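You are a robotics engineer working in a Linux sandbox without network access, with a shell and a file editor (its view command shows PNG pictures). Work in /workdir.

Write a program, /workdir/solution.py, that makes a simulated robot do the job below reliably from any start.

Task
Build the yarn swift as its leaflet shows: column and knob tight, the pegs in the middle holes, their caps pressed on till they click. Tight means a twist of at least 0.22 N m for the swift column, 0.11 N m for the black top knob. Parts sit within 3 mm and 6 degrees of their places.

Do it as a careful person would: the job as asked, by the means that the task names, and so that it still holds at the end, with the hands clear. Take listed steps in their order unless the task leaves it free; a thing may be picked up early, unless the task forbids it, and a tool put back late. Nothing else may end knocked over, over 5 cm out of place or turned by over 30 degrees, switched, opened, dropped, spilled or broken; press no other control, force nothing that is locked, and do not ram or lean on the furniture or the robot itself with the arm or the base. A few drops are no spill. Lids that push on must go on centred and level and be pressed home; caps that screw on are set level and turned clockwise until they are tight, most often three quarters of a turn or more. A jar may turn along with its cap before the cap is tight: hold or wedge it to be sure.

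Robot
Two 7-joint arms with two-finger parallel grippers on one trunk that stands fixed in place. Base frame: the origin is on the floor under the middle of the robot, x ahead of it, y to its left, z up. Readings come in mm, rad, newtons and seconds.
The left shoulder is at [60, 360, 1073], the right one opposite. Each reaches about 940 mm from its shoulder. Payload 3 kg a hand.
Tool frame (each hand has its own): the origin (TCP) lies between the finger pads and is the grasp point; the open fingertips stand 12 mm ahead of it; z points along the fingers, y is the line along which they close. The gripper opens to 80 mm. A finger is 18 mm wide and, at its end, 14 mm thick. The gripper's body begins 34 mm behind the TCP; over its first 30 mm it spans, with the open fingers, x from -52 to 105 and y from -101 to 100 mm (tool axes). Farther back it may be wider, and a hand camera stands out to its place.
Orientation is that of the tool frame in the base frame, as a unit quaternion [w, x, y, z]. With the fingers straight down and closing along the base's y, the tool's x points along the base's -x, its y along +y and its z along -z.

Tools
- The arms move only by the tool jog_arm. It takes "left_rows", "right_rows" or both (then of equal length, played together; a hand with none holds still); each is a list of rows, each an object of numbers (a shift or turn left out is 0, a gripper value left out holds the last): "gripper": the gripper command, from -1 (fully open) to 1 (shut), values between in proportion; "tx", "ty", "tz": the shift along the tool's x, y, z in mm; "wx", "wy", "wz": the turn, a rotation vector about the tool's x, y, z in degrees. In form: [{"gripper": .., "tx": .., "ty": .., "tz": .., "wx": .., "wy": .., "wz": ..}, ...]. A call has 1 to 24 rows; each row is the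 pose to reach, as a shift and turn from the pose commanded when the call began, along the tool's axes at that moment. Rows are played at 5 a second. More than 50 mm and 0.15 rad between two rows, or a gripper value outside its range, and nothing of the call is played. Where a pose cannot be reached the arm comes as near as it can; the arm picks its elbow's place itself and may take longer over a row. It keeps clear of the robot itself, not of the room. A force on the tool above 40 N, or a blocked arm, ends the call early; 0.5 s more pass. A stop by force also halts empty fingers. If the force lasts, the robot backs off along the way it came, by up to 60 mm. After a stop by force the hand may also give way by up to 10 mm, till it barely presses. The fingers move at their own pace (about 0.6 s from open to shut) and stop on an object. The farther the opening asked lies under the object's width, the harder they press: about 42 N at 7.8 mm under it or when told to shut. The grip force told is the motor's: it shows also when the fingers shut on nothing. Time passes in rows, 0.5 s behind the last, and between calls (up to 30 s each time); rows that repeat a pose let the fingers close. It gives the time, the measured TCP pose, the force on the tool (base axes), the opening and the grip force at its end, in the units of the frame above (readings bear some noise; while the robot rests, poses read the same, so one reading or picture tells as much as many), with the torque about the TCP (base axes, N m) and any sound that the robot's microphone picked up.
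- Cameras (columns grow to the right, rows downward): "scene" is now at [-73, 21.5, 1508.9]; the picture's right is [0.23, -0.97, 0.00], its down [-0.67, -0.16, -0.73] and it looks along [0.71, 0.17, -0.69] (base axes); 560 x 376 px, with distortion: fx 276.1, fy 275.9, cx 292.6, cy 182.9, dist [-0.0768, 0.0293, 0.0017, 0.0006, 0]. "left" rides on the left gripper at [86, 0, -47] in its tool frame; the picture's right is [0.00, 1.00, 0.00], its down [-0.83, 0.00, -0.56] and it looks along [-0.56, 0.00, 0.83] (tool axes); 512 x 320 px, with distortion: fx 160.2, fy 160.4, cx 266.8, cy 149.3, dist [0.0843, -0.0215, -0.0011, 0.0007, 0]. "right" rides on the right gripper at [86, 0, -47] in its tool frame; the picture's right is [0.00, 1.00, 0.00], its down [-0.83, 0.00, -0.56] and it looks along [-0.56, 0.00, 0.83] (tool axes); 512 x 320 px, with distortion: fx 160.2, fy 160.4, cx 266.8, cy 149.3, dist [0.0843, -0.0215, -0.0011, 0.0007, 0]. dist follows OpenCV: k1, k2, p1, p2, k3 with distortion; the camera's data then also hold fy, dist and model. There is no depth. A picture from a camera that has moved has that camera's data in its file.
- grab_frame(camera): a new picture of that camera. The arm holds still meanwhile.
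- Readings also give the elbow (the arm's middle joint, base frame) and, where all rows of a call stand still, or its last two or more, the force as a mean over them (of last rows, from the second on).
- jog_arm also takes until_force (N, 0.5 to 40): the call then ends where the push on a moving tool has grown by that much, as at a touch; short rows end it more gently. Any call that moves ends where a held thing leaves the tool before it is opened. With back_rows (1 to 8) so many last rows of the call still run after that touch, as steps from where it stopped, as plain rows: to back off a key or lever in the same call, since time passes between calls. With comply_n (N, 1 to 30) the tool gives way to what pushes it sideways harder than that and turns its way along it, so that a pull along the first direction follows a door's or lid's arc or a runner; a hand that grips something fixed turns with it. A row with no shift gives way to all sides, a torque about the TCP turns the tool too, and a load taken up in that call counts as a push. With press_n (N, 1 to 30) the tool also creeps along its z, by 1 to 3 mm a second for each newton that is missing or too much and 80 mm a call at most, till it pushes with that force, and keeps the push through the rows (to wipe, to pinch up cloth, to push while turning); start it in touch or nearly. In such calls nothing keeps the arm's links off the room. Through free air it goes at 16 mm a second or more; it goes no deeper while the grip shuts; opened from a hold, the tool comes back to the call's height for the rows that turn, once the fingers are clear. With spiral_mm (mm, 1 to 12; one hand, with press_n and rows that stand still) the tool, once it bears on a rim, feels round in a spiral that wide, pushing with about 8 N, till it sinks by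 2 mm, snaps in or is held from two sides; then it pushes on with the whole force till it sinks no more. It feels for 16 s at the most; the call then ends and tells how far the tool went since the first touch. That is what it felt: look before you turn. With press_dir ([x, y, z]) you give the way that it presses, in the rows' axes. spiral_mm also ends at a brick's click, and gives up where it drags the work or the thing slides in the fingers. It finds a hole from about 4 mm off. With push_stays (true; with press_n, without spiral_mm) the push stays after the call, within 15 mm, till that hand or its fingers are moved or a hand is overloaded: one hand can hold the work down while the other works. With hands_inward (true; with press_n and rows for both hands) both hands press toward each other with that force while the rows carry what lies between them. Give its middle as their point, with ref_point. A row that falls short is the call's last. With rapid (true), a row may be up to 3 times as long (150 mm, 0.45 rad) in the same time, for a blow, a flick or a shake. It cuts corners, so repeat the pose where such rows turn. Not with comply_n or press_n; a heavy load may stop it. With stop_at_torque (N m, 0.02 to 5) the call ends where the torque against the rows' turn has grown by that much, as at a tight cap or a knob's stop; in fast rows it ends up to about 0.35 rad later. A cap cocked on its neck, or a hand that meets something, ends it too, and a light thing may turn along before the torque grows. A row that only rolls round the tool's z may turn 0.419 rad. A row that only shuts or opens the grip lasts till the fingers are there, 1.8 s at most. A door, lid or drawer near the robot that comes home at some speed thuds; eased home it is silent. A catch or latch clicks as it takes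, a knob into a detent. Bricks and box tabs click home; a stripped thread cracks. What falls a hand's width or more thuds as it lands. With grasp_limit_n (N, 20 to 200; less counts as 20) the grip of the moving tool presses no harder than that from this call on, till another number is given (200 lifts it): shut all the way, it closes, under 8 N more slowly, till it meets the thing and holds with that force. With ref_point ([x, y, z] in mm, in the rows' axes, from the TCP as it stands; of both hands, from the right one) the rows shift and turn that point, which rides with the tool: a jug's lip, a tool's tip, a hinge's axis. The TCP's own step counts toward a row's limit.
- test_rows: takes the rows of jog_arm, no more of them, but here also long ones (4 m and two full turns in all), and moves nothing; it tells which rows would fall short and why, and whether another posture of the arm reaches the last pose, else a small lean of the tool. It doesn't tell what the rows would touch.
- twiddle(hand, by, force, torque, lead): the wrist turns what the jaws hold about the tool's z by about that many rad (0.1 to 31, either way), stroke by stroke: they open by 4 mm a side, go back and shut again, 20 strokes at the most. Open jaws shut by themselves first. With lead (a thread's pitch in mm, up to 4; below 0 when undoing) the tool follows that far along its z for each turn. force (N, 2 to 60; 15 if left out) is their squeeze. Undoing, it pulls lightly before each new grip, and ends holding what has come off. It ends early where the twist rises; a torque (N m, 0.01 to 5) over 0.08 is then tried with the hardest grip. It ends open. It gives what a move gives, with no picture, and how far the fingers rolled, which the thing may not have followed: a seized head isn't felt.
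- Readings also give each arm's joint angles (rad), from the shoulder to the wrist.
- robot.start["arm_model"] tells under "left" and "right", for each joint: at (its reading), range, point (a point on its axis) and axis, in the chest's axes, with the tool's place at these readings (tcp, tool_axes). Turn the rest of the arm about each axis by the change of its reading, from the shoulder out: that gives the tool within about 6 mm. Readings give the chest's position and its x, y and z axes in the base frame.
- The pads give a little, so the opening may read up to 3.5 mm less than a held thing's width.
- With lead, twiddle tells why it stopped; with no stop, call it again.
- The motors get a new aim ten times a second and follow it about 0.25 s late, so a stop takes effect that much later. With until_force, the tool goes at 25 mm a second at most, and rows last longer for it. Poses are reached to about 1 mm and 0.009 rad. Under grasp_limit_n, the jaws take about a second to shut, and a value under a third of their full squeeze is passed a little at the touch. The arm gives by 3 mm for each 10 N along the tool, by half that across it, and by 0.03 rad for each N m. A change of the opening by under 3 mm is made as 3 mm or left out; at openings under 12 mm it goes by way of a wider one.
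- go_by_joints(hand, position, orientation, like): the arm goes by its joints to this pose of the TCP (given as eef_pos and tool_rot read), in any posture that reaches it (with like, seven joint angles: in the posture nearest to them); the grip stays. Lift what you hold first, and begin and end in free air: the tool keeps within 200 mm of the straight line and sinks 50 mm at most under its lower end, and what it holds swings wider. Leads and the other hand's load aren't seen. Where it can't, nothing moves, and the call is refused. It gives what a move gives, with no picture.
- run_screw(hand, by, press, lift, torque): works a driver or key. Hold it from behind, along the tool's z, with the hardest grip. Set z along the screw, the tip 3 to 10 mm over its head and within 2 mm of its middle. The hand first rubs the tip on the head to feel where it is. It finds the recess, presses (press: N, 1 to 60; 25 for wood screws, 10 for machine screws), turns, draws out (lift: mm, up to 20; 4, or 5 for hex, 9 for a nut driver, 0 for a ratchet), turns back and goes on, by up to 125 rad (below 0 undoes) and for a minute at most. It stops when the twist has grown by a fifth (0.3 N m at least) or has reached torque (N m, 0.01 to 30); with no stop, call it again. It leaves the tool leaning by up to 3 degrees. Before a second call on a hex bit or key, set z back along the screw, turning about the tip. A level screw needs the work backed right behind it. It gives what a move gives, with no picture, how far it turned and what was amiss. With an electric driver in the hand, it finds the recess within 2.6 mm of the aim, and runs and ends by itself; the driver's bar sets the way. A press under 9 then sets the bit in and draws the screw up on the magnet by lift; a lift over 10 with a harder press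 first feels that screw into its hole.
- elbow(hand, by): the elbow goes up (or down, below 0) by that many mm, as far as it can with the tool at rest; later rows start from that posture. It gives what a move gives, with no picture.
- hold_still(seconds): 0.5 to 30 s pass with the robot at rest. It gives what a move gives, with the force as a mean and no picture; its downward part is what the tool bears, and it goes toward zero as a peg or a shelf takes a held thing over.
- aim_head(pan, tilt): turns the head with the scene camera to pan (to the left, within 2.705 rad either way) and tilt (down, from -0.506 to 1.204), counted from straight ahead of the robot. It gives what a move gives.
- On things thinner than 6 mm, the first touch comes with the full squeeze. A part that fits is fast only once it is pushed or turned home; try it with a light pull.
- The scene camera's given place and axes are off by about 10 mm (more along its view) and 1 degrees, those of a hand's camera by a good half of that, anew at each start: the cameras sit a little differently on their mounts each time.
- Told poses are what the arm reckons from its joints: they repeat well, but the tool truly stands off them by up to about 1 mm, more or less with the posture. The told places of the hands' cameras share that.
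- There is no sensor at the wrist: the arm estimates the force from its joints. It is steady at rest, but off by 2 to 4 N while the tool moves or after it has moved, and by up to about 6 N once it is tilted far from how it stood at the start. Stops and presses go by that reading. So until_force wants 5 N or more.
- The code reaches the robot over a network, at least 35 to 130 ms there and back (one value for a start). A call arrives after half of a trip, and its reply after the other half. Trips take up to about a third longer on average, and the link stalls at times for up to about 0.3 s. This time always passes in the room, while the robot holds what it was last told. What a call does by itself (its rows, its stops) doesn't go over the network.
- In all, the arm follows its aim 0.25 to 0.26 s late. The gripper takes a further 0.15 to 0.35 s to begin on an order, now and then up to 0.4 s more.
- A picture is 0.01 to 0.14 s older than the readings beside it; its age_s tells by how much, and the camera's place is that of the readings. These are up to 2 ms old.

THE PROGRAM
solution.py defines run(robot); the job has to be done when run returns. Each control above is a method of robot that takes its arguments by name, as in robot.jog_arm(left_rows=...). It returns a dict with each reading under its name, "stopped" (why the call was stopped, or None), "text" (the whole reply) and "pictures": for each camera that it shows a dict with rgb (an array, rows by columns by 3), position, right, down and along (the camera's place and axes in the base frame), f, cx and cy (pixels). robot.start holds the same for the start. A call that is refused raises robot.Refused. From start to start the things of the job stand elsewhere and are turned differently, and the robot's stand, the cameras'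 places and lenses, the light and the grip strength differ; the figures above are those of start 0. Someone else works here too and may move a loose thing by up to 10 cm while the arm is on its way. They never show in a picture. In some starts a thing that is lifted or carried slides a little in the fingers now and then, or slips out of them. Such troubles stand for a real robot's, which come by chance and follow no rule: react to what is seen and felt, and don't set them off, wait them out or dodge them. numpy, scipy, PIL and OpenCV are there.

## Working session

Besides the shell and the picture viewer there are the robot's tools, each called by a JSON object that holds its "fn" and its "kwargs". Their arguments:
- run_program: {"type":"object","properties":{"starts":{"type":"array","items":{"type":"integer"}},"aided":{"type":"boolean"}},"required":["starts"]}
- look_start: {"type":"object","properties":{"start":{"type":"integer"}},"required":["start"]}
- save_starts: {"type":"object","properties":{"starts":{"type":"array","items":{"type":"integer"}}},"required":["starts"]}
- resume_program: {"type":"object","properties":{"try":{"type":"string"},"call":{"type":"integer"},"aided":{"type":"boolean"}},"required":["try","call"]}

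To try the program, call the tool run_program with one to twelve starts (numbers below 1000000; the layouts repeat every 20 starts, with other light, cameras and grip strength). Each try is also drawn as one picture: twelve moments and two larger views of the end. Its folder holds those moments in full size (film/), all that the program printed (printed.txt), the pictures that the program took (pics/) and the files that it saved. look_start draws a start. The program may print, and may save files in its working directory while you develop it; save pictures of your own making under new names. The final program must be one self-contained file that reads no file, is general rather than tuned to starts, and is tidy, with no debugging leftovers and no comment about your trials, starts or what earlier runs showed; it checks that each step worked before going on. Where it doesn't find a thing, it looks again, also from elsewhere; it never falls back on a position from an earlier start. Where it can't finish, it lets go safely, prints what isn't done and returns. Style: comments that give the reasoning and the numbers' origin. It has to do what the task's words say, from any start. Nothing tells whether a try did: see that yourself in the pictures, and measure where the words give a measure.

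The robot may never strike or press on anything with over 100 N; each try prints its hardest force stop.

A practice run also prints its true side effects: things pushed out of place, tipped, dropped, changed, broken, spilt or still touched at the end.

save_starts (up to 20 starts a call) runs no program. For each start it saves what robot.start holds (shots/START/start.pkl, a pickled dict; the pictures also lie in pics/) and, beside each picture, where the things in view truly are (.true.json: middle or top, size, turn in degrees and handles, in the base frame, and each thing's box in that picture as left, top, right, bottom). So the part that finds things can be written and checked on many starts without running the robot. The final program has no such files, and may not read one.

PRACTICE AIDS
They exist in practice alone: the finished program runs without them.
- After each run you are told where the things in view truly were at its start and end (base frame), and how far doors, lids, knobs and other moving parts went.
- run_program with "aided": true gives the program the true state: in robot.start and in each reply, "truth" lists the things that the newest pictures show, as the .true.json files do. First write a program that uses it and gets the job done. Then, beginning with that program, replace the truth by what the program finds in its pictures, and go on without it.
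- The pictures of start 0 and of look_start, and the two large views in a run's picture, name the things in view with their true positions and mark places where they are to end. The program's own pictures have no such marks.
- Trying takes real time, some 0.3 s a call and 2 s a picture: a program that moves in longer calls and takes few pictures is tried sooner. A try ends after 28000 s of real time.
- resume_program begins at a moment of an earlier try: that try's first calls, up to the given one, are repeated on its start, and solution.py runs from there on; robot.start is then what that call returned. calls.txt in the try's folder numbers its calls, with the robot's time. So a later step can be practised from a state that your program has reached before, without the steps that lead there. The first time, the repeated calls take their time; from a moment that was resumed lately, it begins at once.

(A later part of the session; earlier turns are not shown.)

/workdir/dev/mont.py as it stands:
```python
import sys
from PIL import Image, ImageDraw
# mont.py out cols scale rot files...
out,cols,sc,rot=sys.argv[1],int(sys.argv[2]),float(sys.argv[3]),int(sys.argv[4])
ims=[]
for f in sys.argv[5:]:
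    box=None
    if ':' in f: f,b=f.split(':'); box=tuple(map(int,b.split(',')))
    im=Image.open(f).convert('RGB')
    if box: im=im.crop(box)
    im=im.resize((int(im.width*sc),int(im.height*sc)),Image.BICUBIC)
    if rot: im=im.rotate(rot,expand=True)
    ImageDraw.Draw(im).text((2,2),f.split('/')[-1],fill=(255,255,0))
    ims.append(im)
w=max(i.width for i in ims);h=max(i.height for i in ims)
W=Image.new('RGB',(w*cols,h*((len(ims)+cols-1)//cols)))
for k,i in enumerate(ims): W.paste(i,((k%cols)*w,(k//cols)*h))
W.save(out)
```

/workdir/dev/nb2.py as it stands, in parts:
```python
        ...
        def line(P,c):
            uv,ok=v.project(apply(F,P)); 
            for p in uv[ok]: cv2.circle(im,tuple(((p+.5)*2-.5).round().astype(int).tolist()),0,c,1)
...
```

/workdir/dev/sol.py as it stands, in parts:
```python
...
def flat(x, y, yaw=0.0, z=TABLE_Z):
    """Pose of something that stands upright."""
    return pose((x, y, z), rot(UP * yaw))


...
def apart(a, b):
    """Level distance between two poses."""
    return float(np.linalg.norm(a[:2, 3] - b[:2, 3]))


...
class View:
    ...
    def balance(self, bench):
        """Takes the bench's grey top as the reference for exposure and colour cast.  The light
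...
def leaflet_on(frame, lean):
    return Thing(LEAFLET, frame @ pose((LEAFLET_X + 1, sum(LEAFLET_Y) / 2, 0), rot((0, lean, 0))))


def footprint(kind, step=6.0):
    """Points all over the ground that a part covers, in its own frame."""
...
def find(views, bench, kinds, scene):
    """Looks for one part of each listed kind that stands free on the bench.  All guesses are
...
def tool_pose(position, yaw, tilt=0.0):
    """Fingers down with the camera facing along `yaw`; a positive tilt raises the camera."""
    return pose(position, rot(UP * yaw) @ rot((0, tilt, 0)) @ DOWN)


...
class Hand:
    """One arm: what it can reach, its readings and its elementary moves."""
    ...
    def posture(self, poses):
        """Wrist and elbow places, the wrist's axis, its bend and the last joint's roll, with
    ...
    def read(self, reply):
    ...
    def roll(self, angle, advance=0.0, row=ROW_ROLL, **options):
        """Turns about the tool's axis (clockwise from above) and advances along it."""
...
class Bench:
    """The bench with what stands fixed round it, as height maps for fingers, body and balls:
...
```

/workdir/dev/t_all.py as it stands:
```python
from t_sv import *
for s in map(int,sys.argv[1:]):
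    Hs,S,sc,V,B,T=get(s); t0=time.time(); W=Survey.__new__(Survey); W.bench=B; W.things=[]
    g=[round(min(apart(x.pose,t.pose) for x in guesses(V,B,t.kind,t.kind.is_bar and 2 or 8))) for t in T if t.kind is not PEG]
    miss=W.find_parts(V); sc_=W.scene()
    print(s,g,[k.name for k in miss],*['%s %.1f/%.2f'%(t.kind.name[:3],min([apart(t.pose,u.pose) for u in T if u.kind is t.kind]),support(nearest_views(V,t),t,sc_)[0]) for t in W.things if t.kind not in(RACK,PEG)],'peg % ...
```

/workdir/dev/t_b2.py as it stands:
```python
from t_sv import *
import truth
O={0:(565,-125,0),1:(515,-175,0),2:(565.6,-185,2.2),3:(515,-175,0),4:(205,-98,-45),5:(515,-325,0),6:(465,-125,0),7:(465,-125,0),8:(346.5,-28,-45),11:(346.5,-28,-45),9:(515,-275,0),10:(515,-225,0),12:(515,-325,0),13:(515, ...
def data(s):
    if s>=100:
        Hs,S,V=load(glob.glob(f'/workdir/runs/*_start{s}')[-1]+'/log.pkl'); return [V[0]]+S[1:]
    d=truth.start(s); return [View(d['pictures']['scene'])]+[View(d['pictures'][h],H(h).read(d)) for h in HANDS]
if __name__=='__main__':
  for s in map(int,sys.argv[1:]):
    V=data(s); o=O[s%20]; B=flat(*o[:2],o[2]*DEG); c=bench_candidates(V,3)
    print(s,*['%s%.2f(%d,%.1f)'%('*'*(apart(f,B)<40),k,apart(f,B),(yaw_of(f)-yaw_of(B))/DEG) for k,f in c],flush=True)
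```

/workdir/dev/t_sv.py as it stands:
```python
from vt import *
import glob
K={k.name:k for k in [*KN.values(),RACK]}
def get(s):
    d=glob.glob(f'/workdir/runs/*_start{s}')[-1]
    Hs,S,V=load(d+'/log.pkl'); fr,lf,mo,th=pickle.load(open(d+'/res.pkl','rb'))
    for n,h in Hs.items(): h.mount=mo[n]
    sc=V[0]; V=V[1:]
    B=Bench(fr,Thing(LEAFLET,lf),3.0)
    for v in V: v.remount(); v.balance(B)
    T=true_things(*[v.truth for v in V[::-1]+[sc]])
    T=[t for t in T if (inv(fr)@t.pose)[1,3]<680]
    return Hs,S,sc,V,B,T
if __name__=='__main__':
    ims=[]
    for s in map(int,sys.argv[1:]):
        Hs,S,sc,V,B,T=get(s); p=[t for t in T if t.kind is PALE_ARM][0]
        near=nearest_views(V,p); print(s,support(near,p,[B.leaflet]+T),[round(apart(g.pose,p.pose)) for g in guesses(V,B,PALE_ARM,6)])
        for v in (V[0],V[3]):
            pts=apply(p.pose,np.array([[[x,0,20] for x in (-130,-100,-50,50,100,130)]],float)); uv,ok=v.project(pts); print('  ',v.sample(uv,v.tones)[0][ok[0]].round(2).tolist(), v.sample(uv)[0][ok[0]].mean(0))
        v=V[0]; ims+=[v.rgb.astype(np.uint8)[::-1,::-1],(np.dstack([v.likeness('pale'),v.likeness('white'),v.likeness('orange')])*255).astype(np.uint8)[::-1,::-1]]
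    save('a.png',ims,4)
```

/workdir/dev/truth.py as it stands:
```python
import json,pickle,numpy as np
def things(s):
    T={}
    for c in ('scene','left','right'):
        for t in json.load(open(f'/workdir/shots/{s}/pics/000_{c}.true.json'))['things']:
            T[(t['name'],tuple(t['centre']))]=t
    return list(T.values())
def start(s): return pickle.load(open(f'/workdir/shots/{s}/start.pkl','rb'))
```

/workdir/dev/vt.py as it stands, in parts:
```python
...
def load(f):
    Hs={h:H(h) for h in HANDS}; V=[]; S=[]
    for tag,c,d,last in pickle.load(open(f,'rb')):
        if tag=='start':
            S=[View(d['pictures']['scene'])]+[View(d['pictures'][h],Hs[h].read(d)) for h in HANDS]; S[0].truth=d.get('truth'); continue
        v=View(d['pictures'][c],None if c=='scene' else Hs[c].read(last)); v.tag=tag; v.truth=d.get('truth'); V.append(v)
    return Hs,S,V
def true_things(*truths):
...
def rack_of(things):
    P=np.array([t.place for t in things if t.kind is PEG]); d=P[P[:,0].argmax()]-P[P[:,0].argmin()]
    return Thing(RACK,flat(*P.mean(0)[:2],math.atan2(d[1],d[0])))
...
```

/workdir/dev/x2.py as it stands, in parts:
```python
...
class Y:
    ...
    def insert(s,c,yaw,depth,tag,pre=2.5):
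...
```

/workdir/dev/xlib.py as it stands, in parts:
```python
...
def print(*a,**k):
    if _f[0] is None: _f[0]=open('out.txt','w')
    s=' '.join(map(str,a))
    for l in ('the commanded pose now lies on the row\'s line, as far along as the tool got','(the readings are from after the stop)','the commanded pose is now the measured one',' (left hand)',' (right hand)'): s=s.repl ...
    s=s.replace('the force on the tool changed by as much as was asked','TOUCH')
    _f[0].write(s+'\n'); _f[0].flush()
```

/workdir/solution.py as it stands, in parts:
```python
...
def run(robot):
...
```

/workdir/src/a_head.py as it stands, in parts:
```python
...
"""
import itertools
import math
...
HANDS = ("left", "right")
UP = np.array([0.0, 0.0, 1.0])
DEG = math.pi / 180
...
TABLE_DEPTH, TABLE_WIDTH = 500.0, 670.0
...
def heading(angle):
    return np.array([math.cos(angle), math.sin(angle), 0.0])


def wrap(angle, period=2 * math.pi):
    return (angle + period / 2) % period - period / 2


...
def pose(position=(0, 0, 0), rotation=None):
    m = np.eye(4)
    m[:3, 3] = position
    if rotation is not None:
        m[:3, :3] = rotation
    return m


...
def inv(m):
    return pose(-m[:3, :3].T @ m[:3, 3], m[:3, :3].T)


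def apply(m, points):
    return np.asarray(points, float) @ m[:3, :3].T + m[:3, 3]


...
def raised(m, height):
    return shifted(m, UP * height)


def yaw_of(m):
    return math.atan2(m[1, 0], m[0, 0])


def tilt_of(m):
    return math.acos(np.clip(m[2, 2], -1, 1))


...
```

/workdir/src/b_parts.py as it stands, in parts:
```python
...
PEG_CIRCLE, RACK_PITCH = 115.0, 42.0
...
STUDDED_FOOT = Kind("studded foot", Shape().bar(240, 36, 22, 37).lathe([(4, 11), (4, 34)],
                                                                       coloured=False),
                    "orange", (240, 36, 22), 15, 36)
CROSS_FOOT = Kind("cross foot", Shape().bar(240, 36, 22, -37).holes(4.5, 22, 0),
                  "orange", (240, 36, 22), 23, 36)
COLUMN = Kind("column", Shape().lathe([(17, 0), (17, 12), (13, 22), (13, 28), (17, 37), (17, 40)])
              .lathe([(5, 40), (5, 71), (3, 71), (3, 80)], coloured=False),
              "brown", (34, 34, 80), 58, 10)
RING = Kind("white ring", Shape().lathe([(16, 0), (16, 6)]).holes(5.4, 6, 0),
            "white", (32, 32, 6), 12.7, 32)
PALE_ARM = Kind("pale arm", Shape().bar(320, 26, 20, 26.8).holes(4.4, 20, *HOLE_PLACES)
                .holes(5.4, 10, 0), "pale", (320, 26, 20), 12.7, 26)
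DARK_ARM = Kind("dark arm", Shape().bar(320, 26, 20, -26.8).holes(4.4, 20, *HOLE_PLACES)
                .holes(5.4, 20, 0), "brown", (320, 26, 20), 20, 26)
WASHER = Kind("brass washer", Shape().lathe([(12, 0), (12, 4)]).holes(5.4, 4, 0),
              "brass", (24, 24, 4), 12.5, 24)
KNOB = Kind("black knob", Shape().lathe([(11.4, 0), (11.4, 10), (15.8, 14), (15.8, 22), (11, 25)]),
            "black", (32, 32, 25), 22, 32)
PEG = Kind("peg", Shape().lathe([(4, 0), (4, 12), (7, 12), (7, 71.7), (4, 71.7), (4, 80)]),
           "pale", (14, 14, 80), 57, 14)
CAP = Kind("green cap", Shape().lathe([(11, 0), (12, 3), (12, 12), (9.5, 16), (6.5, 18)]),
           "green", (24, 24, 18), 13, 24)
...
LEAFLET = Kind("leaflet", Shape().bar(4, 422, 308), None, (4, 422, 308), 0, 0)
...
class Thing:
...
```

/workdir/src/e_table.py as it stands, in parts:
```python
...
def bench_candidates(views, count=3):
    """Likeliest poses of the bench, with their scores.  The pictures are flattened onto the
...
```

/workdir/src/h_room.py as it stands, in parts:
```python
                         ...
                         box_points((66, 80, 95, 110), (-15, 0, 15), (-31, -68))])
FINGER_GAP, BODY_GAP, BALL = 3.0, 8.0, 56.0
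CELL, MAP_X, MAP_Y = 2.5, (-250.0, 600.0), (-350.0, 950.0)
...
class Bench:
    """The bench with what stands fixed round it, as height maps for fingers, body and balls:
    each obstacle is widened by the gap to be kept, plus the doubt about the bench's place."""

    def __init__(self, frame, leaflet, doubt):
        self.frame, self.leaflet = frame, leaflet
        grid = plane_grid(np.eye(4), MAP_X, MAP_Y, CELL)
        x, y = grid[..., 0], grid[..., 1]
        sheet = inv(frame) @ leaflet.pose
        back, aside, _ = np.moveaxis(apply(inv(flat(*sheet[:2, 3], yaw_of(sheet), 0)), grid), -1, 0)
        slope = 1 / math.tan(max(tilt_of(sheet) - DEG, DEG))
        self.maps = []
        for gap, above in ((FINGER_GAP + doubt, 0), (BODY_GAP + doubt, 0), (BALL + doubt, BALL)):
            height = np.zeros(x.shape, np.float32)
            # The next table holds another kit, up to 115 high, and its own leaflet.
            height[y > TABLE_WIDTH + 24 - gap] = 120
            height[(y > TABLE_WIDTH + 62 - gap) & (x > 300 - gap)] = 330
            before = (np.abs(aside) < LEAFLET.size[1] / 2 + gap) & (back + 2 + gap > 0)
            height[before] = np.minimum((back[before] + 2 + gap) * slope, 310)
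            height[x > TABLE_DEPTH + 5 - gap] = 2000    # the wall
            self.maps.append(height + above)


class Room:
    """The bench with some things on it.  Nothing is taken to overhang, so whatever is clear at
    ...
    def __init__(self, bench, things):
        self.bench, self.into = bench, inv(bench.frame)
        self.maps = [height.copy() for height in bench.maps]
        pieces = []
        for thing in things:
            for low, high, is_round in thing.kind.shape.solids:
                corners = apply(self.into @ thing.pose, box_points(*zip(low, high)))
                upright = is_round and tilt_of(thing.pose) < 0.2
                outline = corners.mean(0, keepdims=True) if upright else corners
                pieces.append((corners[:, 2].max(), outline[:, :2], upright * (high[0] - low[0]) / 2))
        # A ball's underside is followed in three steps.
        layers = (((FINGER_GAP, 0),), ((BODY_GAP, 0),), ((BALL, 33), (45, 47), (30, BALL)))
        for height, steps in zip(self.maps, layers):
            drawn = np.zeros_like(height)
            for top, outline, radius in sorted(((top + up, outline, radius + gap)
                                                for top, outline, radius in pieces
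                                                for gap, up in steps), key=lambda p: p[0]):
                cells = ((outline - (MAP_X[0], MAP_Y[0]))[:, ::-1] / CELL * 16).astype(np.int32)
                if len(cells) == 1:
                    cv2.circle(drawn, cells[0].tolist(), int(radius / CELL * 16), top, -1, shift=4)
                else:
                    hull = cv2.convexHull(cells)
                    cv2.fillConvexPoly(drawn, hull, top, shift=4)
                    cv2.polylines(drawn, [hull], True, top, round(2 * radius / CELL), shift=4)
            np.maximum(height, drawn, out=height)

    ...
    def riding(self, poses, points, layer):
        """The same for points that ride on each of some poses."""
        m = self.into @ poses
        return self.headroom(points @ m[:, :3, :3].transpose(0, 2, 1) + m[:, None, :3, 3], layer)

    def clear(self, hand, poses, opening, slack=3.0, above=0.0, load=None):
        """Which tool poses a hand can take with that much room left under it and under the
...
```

```bash
cd /workdir/dev && cat > t.py <<'E'
from t_b2 import *
for s in map(int,sys.argv[1:]):
    V=data(s); o=O[s%20]; B=flat(*o[:2],o[2]*DEG); c=bench_candidates(V,3); out=[]; t0=time.time()
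    for k,f in c:
        b=Bench(f,leaflet_on(f,3*DEG),30.); V[0].balance(b); F=find(V[:1],b,BARS,[b.leaflet]); out.append('%s%.2f(%d) %s'%('*'*(apart(f,B)<45),k,apart(f,B),''.join(t.kind.name[0] for t in F)))
    print(s,*out,'%.0fs'%(time.time()-t0),flush=True)
E
export OMP_NUM_THREADS=1; (python3 t.py 5 8 2 22 24 31 38 13 > /tmp/a.txt &  python3 t.py 124 125 128 131 135 137 122 120 > /tmp/b.txt; wait); paste /tmp/a.txt /tmp/b.txt
```

```text
5 2.93(573) c *2.91(9) csp 2.55(577) sc 16s	124 *3.74(9) spdc 2.65(693) spcd 2.63(763) p 15s
8 *2.95(33) spc 2.76(669) sc 2.60(134) spc 16s	125 *3.20(17) pcsd 2.72(131) pcs 2.46(487) pcsd 16s
2 *3.20(42) cs 2.44(67) cs 2.43(166) cs 16s	128 *3.16(13) csdp 2.56(141) csp 2.39(753) dc 16s
22 *3.45(11) cs 3.15(122) cs 2.19(582) s 16s	131 *3.50(3) spdc 2.70(555) pdcs 2.69(464) spd 19s
24 *3.20(15) spdc 2.70(432) spcd 2.58(381) sc 16s	135 *3.23(3) pdcs 2.80(114) pdcs 2.24(394) pcs 17s
31 *3.22(7) pds 2.83(781)  2.59(525) pds 16s	137 *3.24(11) cpsd 2.39(119) cpsd 2.39(99) cspd 16s
38 *2.90(4) cps 2.50(101) cps 2.14(119) cps 17s	122 *4.01(16) cspd 2.96(114) csd 2.77(135) cspd 16s
13 *3.70(8) cpsd 2.29(97) cpsd 2.22(148) cpsd 20s	120 *4.08(2) cspd 2.60(92) cspd 2.28(156) cspd 17s
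```

```bash
cd /workdir
python3 - <<'E'
s=open('src/h_room.py').read()
s=s.replace("FINGER_GAP, BODY_GAP, BALL = 3.0, 8.0, 56.0","FINGER_GAP, BODY_GAP, BALL = 1.5, 5.0, 53.0    # the least that is kept; a ball's radius is 50")
s=s.replace('''each obstacle is widened by the gap to be kept, plus the doubt about the bench's place."""

    def __init__(self, frame, leaflet, doubt):
        self.frame, self.leaflet = frame, leaflet
''','''each obstacle is widened by the gap to be kept, plus a margin."""

    def __init__(self, frame, leaflet, margin):
        self.frame, self.leaflet, self.margin = frame, leaflet, margin
''')
s=s.replace('''        for gap, above in ((FINGER_GAP + doubt, 0), (BODY_GAP + doubt, 0), (BALL + doubt, BALL)):
            height''','''        for gap, above in ((FINGER_GAP, 0), (BODY_GAP, 0), (BALL, BALL)):
            gap += margin + 3    # the bench's own place is known to about 3
            height''')
s=s.replace("(top + up, outline, radius + gap)","(top + up, outline, radius + gap + bench.margin)")
open('src/h_room.py','w').write(s)
s=open('src/b_parts.py').read()
s=s.replace('"orange", (240, 36, 22), 23, 36)','"orange", (240, 36, 22), 24, 36)').replace('"brown", (320, 26, 20), 20, 26)','"brown", (320, 26, 20), 22, 26)')
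open('src/b_parts.py','w').write(s)
E
cat > src/i_plan.py <<'E'


# ---------------------------------------------------------------------------- planning

# The leaflet's steps, with each part's seats in the studded foot's frame.  The heights follow
# from the parts: feet 22, column 40, ring 6, arms 20; the knob stops on the spindle's shoulder.
QUARTERS = [k * math.pi / 2 for k in range(4)]
SEATS = {STUDDED_FOOT: [flat(0, 0, 0, 0)], CROSS_FOOT: [flat(0, 0, math.pi / 2, 0)],
         COLUMN: [flat(0, 0, 0, 22)], RING: [flat(0, 0, 0, 62)], PALE_ARM: [flat(0, 0, 0, 68)],
         DARK_ARM: [flat(0, 0, math.pi / 2, 68)], WASHER: [flat(0, 0, 0, 88)],
         KNOB: [flat(0, 0, 0, 93)],
         PEG: [flat(*PEG_CIRCLE * heading(a)[:2], a, 76) for a in QUARTERS],
         CAP: [flat(*PEG_CIRCLE * heading(a)[:2], a, 148) for a in QUARTERS]}
ORDER = list(SEATS)
TURNS = np.array([flat(0, 0, yaw, 0) for yaw in np.arange(24) * 15 * DEG])
SPOTS = np.array([pose((x, y, 0)) for x in range(30, 360, 20) for y in range(30, 650, 20)])


def grips(kind):
    """Upright tool poses that hold a part fit for mounting, in the part's frame."""
    return TURNS[::12 if kind.is_bar else 1] @ tool_pose((0, 0, kind.grip_height), 0)


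def leaning_grip(kind, tilt, short):
    """A grip for a far part: the hand leans toward the shoulder and may stop a little short."""
    tips = 12 * math.cos(tilt) + 9 * abs(math.sin(tilt))
    return tool_pose((short * np.sign(tilt), 0, max(kind.grip_height, tips + 0.7)), 0, tilt)


def ground(kind, margin, height=0.0):
    """Points of a part's underside, widened by a margin."""
    points = footprint(kind, 10.0)
    return points * (1 + 2 * margin / np.array([*kind.size[:2], 1])) + height * UP


def on_bench(bench, poses, points):
    spread = (inv(bench.frame) @ poses)[:, :2] @ np.insert(points, 3, 1, axis=1).T
    return (spread.min((1, 2)) > 0) & (spread[:, 1].max(1) < TABLE_WIDTH)


@dataclass
class Move:
    hand: Hand
    thing: Thing
    opening: float
    start: np.ndarray     # of the tool
    end: np.ndarray       # of the tool
    target: np.ndarray    # of the thing
    how: str              # "mount", "carry" or "slide"


class Plan:
    """Decides what to do next.  The bench is crowded and partly beyond an upright hand's reach,
    so it looks ahead to each part's turn; a part that couldn't be mounted from where it lies
    is first moved to where it can."""

    def __init__(self, bench, hands, fixed, loose, seats):
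        self.bench, self.hands, self.fixed, self.loose, self.seats = bench, hands, fixed, loose, seats
        self.gap = 8 + 3 * bench.margin    # how much wider than a part the fingers open
        self.slack = 2 * bench.margin

    def after(self, move):
        loose, placed = [t for t in self.loose if t is not move.thing], Thing(move.thing.kind, move.target)
        if move.how != "mount":
            return Plan(self.bench, self.hands, self.fixed, loose + [placed], self.seats)
        seats = [seat for seat in self.seats if seat.pose is not move.target]
        return Plan(self.bench, self.hands, self.fixed + [placed], loose, seats)

    def room_at(self, kind, without=None):
        """The room as it will be at a kind's turn; of pegs and caps, any may be the last."""
        step, many = ORDER.index(kind), len(SEATS[kind]) > 1
        things = [seat for seat in self.seats if ORDER.index(seat.kind) < step + many]
        things += [t for t in self.loose if ORDER.index(t.kind) > step - many and t is not without]
        return Room(self.bench, self.fixed + things)

    def best(self, room, hand, poses, opening, cost=0.0):
        """The clear pose among a round of turns that is farthest from blocked ones, or None."""
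        good = room.clear(hand, poses, opening, self.slack)
        if not good.any():
            return None
        blocked = sum(~np.roll(good, k) / abs(k) for k in (-2, -1, 1, 2))
        cost = cost + blocked + 0.2 * np.abs(hand.posture(poses).roll)
        return poses[np.argmin(np.where(good, cost, np.inf))]

    def placings(self, seat, room):
        """For each hand that can work at a seat, the tool's pose there."""
        kind = seat.kind
        if kind.is_bar:
            wings = ground(kind, 6, 1)
            if room.riding(seat.pose[None], wings[np.abs(wings[:, 0]) > 34], 1)[0] < 0:
                return {}
        poses = raised(seat.pose, 14 if kind in (CROSS_FOOT, DARK_ARM) else 3) @ grips(kind)
        # The camera judges sideways offsets best, and along the arms the fingers can feel.
        askew = 4 * np.abs(TURNS[:, 1, 0]) if kind in (PEG, CAP) else 0.0
        ends = {hand: self.best(room, hand, poses, kind.grip_width + self.gap, askew)
                for hand in self.hands}
        return {hand: end for hand, end in ends.items() if end is not None}

    def in_the_way(self, kind, poses, margin):
        """Where a part would lie on the ground of feet that are laid before its turn."""
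        feet = [seat for seat in self.seats if seat.kind in ORDER[:min(2, ORDER.index(kind))]]
        return Room(self.bench, feet).riding(poses, ground(kind, margin, 1), 1) < 0 if feet else False

    def mounts(self, kind):
        """Moves that mount as many parts of a kind as possible, each on a seat of its own."""
        room, opening = self.room_at(kind), kind.grip_width + self.gap
        things = [t for t in self.loose if t.kind is kind]
        seats = [(seat, self.placings(seat, room)) for seat in self.seats if seat.kind is kind]
        options = []
        for thing in things:
            starts = {hand: self.best(room, hand, thing.pose @ grips(kind), opening)
                      for hand in self.hands if not np.any(self.in_the_way(kind, thing.pose[None], 5))}
            options.append([[Move(hand, thing, opening, starts[hand], end, seat.pose, "mount")
                             for hand, end in ends.items() if starts.get(hand) is not None]
                            for seat, ends in seats])
        return max(([row[k][0] for row, k in zip(options, order) if row[k]]
                    for order in itertools.permutations(range(len(seats)), len(things))), key=len)

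    @functools.cached_property
    def ready(self):
        kinds = {thing.kind for thing in self.loose}
        return [move for kind in ORDER if kind in kinds for move in self.mounts(kind)]

    @property
    def waiting(self):
        things = [t for t in self.loose if all(move.thing is not t for move in self.ready)]
        return sorted(things, key=lambda thing: ORDER.index(thing.kind))

    def holds(self, thing, room):
        """Ways to take a thing just to move it: (hand, tool pose, opening, how, cost)."""
        kind, found = thing.kind, []
        opening = kind.grip_width + self.gap
        styles = [(leaning_grip(kind, tilt * DEG, short), abs(tilt) + 10 * short)
                  for short in (0, 3, 6) for tilt in (0, -8, -15, 15, 25, 35, 45)]
        if kind.is_bar:
            styles = [(tool_pose((0, 0, 13), 0), 0)]
        for hand in self.hands if kind is not PEG else ():
            for grip, cost in sorted(styles, key=lambda style: style[1]):
                start = self.best(room, hand, thing.pose @ TURNS[::12 if kind.is_bar else 1] @ grip,
                                  opening)
                if start is not None:
                    found.append((hand, start, opening, "carry", cost))
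                    break
            # Where the fingers or the palm have no room beside a bar, their tips slide it.
            for x, turn in itertools.product((0, -60, 60, -105, 105), (1, -1)):
                if kind in (PALE_ARM, DARK_ARM, CROSS_FOOT) and abs(x) + 50 < kind.size[0] / 2:
                    start = thing.pose @ tool_pose((x, 0, kind.size[2] + 13), turn * math.pi / 2)
                    if room.clear(hand, start[None], 70, self.slack)[0]:
                        found.append((hand, start, 70, "slide", 100 + abs(x)))
        return found

    def relays(self, thing, apart_by):
        """Moves of a thing to free places that lie that far apart, the most promising first."""
        kind = thing.kind
        room = Room(self.bench, [t for t in self.fixed + self.loose if t is not thing])
        holds = self.holds(thing, room)
        if not holds:
            return
        poses = self.bench.frame @ (SPOTS[:, None] @ TURNS)
        poses[..., :3, :3] = thing.pose[:3, :3] @ TURNS[:, :3, :3]
        poses = poses.reshape(-1, 4, 4)
        shapes = poses if kind.is_bar else poses[::len(TURNS)]
        cost = np.linalg.norm(shapes[:, :3, 3] - thing.place, axis=1) / 4
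        for margin, penalty in ((5, np.inf), (14, 60), (24, 30)):
            points, live = ground(kind, margin, 1), np.isfinite(cost)
            cost[live] += np.where((room.riding(shapes[live], points, 1) < 0)
                                   | ~on_bench(self.bench, shapes[live], points), penalty, 0)
        cost += np.where(self.in_the_way(kind, shapes, 12), 700, 0)
        later, live = self.room_at(kind, thing), np.isfinite(cost)
        taken = [move.target for move in self.ready if move.thing is not thing]
        mounting = {hand for seat in self.seats if seat.kind is kind
                    and all(seat.pose is not m for m in taken) for hand in self.placings(seat, later)}
        ways = np.zeros(live.sum())
        for hand in mounting:
            good = later.clear(hand, (shapes[live, None] @ grips(kind)).reshape(-1, 4, 4),
                               kind.grip_width + self.gap + 4, 15.0)
            ways += good.reshape(len(ways), len(grips(kind))).mean(1)
        cost[live] += np.where(ways > 0, 150 * np.maximum(0.3 - ways, 0), 500)
        cost = np.repeat(cost, len(poses) // len(shapes))
        turn = np.tile(np.abs(wrap(np.arange(len(TURNS)) * 15 * DEG)), len(SPOTS))
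        costs = []
        for hand, start, opening, how, extra in holds:
            grip = inv(thing.pose) @ start
            good = np.isfinite(cost) & ((turn == 0) | (how == "carry"))
            good[good] = room.clear(hand, poses[good] @ grip, opening, 10.0)
            for share in np.arange(0.1, 1, 0.1) if how == "slide" else ():
                way = thing.pose + share * (poses[good] - thing.pose)
                good[good] = (room.clear(hand, way @ grip, opening, self.slack)
                              & (room.riding(way, ground(kind, 0, 1), 0) > 0))
            costs.append(np.where(good, cost + extra + 10 * turn, np.inf))
        costs = np.array(costs)
        while np.isfinite(costs.min()):
            k, place = np.unravel_index(costs.argmin(), costs.shape)
            hand, start, opening, how, _ = holds[k]
            yield Move(hand, thing, opening, start, poses[place] @ inv(thing.pose) @ start,
                       poses[place], how)
            costs[:, np.linalg.norm(poses[:, :3, 3] - poses[place, :3, 3], axis=1) < apart_by] = np.inf

    def remedy(self, thing, waiting):
        """A move of a thing after which fewer than so many parts wait, or None."""
        return next((move for move in itertools.islice(self.relays(thing, 50), 3)
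                     if len(self.after(move).waiting) < waiting), None)

    def next_move(self):
        waiting = self.waiting
        for thing in waiting:
            move = self.remedy(thing, len(waiting))
            if move:
                return move
        due = min(ORDER.index(thing.kind) for thing in self.loose)
        mount = next((move for move in self.ready if move.thing.kind is ORDER[due]), None)
        if mount:
            # Parts that still wait may go on waiting, unless this step builds over them.
            rooms = [Room(self.bench, plan.fixed + plan.loose) for plan in (self, self.after(mount))]
            waiting = [t for t in waiting if self.holds(t, rooms[0]) and not self.holds(t, rooms[1])]
        # Otherwise it takes two moves: of that part by way of another place, or of a neighbour.
        for thing in waiting[:2]:
            others = sorted((t for t in self.loose if t.kind is not PEG),
                            key=lambda other: apart(other.pose, thing.pose))
            for other in others[:4]:
                for move in itertools.islice(self.relays(other, 90), 3):
                    plan = self.after(move)
                    if (len(plan.waiting) < len(self.waiting) or
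                            plan.remedy(plan.loose[-1] if other is thing else thing, len(self.waiting))):
                        return move
        return mount

    def rehearse(self, most):
        """The moves to the end, if it takes no more than that many besides mounting."""
        plan, moves = self, []
        while plan.loose:
            move = plan.next_move()
            if move is None or sum(m.how != "mount" for m in moves + [move]) > most:
                return None
            moves.append(move)
            plan = plan.after(move)
        return moves


def seats_at(site):
    return [Thing(kind, site @ seat) for kind in ORDER for seat in SEATS[kind]]


def choose_site(bench, hands, fixed, loose):
    """Where to build: the place from which the job can be rehearsed in the fewest moves."""
    foot = next(thing for thing in loose if thing.kind is STUDDED_FOOT)
    sites = np.array([foot.pose] + [bench.frame @ flat(x, y, yaw * DEG, 0) for x in range(105, 250, 15)
                                    for y in range(200, 540, 20) for yaw in range(0, 180, 15)])
    pegs = [thing for thing in loose if thing.kind is PEG]
    room = Room(bench, fixed + pegs)
    feet = [apply(SEATS[kind][0], ground(kind, 8, 1)) for kind in (STUDDED_FOOT, CROSS_FOOT)]
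    arms = np.vstack([apply(SEATS[kind][0], ground(kind, 10)) for kind in (PALE_ARM, DARK_ARM)])
    sites = sites[on_bench(bench, sites, np.vstack(feet))
                  & (room.riding(sites, np.vstack([*feet, arms]), 1) > 0)]

    def reach(hand, places):
        return hand.posture(np.array([tool_pose(m[:3, 3], 0) for m in places])).slack

    # Each peg needs a hand that reaches both it and a hole.
    can = sum((reach(hand, [raised(peg.pose, 57) for peg in pegs]) > 4)[:, None, None]
              & np.array([reach(hand, sites @ raised(seat, 57)) > 8 for seat in SEATS[PEG]])
              for hand in hands)
    matched = np.any([can[range(4), order].all(0) for order in itertools.permutations(range(4))], 0)
    sites = sites[matched & (reach(hands[0], sites) > 30)]
    # A first, rough count of the parts that would be built over.
    cost = np.linalg.norm(sites[:, :3, 3] - foot.place, axis=1) / 1000
    for thing in loose:
        step = ORDER.index(thing.kind)
        if thing.kind not in (STUDDED_FOOT, PEG):
            over = np.vstack([*feet[:step], *[arms * (1, 1, 0) + UP] * (step > 5)])
            cost += (Room(bench, [thing]).riding(sites, over, 1) < 0) * (1 + thing.kind.is_bar)
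    plans = []
    for site in sites[np.argsort(cost)]:
        if len(plans) < 30 and all(apart(site, other) > 35 or abs(yaw_of(inv(other) @ site)) > 0.4
                                   for other, _ in plans):
            plans.append((site, Plan(bench, hands, fixed, loose, seats_at(site))))
    best, most = None, 12
    for count, (site, plan) in enumerate(sorted(plans, key=lambda item: len(item[1].waiting))):
        if best is not None and (len(plan.waiting) > most or count > 5):
            break
        moves = plan.rehearse(most)
        if moves:
            best, most = site, len(moves) - len(loose) - 1
    return best
E
sed -i 's/^import itertools/import functools\nimport itertools/' src/a_head.py; sh dev/build.sh; cd dev; cat > t_plan.py <<'E'
from t_sv import *
from t_b2 import O
import os
class R0:
    def __init__(s,d): s.start=d
def layout(s):
    f=f'lay{s%20}.pkl'
    if not os.path.exists(f):
        d=glob.glob(f'/workdir/runs/*_start{120+s%20}')[-1]; L=pickle.load(open(d+'/log.pkl','rb')); o=O[s%20]; fr=flat(*o[:2],o[2]*DEG)
        T=[t for t in true_things(*[x[2].get('truth') for x in L[::-1]]) if (inv(fr)@t.pose)[1,3]<680]
        pickle.dump((fr,[(t.kind.name,t.pose) for t in T],{k:v for k,v in L[0][2].items() if k!='pictures'}),open(f,'wb'))
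    fr,T,st=pickle.load(open(f,'rb')); T=[Thing(K[n],p) for n,p in T]
    P=np.array([t.place for t in T if t.kind is PEG])
    return Bench(fr,leaflet_on(fr,13*DEG),2.0),[Hand(R0(st),h) for h in HANDS],[rack_of(T)],T
def show(B,m):
    f=lambda p:'%d,%d'%tuple((inv(B.frame)@p)[:2,3])
    if m.how=='mount': return m.hand.name[0].upper()
    return '[%s %s %s t%d %s>%s]'%(m.hand.name[0],m.how,m.thing.kind.name[:5],round(180-tilt_of(m.start)/DEG),f(m.thing.pose),f(m.target))
CL={'orange':(230,120,30),'pale':(240,220,150),'brown':(120,60,40),'white':(255,255,255),'black':(0,0,0),'brass':(200,170,0),'green':(0,170,0),None:(220,220,220)}
def picture(B,things,site=None,moves=(),k=.55):
    im=np.full((int(560*k),int(720*k),3),110,np.uint8); P=lambda p:tuple(((np.array([695,510])-apply(inv(B.frame),p)[[1,0]])*k).astype(int).tolist())
    cv2.rectangle(im,P(apply(B.frame,(0,0,0))),P(apply(B.frame,(500,670,0))),(150,150,150),-1)
    def dr(t,th):
        l,w,_=t.kind.size
        if t.kind.is_bar or t.kind is LEAFLET:
            c=np.array([P(apply(t.pose,(a*l/2,b*w/2,0))) for a,b in((1,1),(1,-1),(-1,-1),(-1,1))]); cv2.fillConvexPoly(im,c,CL[t.kind.colour]) if th<0 else cv2.polylines(im,[c],True,CL[t.kind.colour],1)
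        else: cv2.circle(im,P(t.place),int(w/2*k),CL[t.kind.colour],th)
    for t in [B.leaflet]+things: dr(t,-1)
    if site is not None:
        for t in seats_at(site):
            if t.kind.is_bar: dr(t,1)
    for m in moves:
        if m.how!='mount': dr(Thing(m.thing.kind,m.target),1); cv2.line(im,P(m.thing.place),P(m.target[:3,3]),(255,0,0) if m.hand.name=='left' else (0,0,255),1)
    return im
if __name__=='__main__':
  for s in map(int,sys.argv[1:]):
    B,hands,fixed,T=layout(s); t0=time.time(); site=choose_site(B,hands,fixed,T); t1=time.time()-t0; moves=[]
    if site is None: print(s,len(T),'NO SITE %.0fs'%t1,flush=True)
    else:
        moves=Plan(B,hands,fixed,T,seats_at(site)).rehearse(20); r=inv(B.frame)@site
        print(s,'%.0fs'%t1,'site %d,%d,%d'%(*r[:2,3],round(yaw_of(r)/DEG)),''.join(show(B,m) for m in moves),flush=True)
    im=picture(B,fixed+T,site,moves); cv2.putText(im,str(s),(5,20),0,.6,(255,255,0),2); cv2.imwrite(f'/workdir/view/p{s:02d}.png',im[...,::-1])
E
export OMP_NUM_THREADS=1; (timeout 500 python3 t_plan.py 6 0 > /tmp/a.txt 2>&1 &  timeout 500 python3 t_plan.py 8 9 > /tmp/b.txt 2>&1; wait); cat /tmp/a.txt /tmp/b.txt
```

```text
6 173s site 120,340,45 [l carry brass t0 58,275>270,110][r carry green t0 52,353>110,50][r carry green t8 353,29>230,50]L[l slide pale  t0 200,525>170,510][l slide cross t0 186,171>190,190][l slide cross t0 190,190>230,190]LLLLLLLLLLLLRLL
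0 216s site 135,300,0 [l carry colum t8 284,344>270,370][l carry white t0 119,383>70,390][l carry black t25 288,249>30,430][r carry green t25 301,76>230,30][l carry colum t0 270,370>150,470]L[l slide cross t0 143,180>150,230]L[l carry green t45 330,189>270,390]LLL[l slide dark  t0 220,625>190,570]LLLLLLLLRRL
```

```bash
cd /workdir/dev && cat > t.py <<'E'
from t_plan import *
import cProfile,pstats
B,hands,fixed,T=layout(6); site=B.frame@flat(120,340,45*DEG,0)
cProfile.run('moves=Plan(B,hands,fixed,T,seats_at(site)).rehearse(20)','/tmp/prof')
pstats.Stats('/tmp/prof').sort_stats('cumtime').print_stats(22)
E
OMP_NUM_THREADS=1 python3 t.py | cut -c1-130 | tail -28; python3 mont.py /workdir/view/a.png 2 1.5 0 ../view/p06.png ../view/p00.png
```

```text
   Ordered by: cumulative time
   List reduced from 178 to 22 due to restriction <22>

   ncalls  tottime  percall  cumtime  percall filename:lineno(function)
        1    0.000    0.000   22.041   22.041 {built-in method builtins.exec}
        1    0.000    0.000   22.040   22.040 <string>:1(<module>)
        1    0.001    0.001   22.040   22.040 /workdir/dev/sol.py:1232(rehearse)
       22    0.002    0.000   22.039    1.002 /workdir/dev/sol.py:1208(next_move)
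       17    0.000    0.000   16.173    0.951 /workdir/dev/sol.py:1203(remedy)
       34    0.000    0.000   16.173    0.476 {built-in method builtins.next}
       23    0.003    0.000   16.173    0.703 /workdir/dev/sol.py:1205(<genexpr>)
       46    0.002    0.000   13.604    0.296 /workdir/dev/sol.py:1128(waiting)
       44    0.005    0.000   13.600    0.309 /workdir/dev/sol.py:1123(ready)
      333    0.052    0.000   13.595    0.041 /workdir/dev/sol.py:1108(mounts)
       40    0.170    0.004    7.964    0.199 /workdir/dev/sol.py:1156(relays)
     1289    2.577    0.002    7.583    0.006 /workdir/dev/sol.py:927(__init__)
     8052    3.459    0.000    6.268    0.001 /workdir/dev/sol.py:960(riding)
     2283    0.078    0.000    6.056    0.003 /workdir/dev/sol.py:1080(best)
     3211    0.349    0.000    5.702    0.002 /workdir/dev/sol.py:965(clear)
     5070    1.214    0.000    4.639    0.001 /workdir/dev/sol.py:756(posture)
     1164    0.051    0.000    4.381    0.004 /workdir/dev/sol.py:1103(in_the_way)
      351    0.028    0.000    4.298    0.012 /workdir/dev/sol.py:1073(room_at)
      592    0.027    0.000    3.373    0.006 /workdir/dev/sol.py:1089(placings)
    11263    1.890    0.000    3.154    0.000 /workdir/dev/sol.py:953(headroom)
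```

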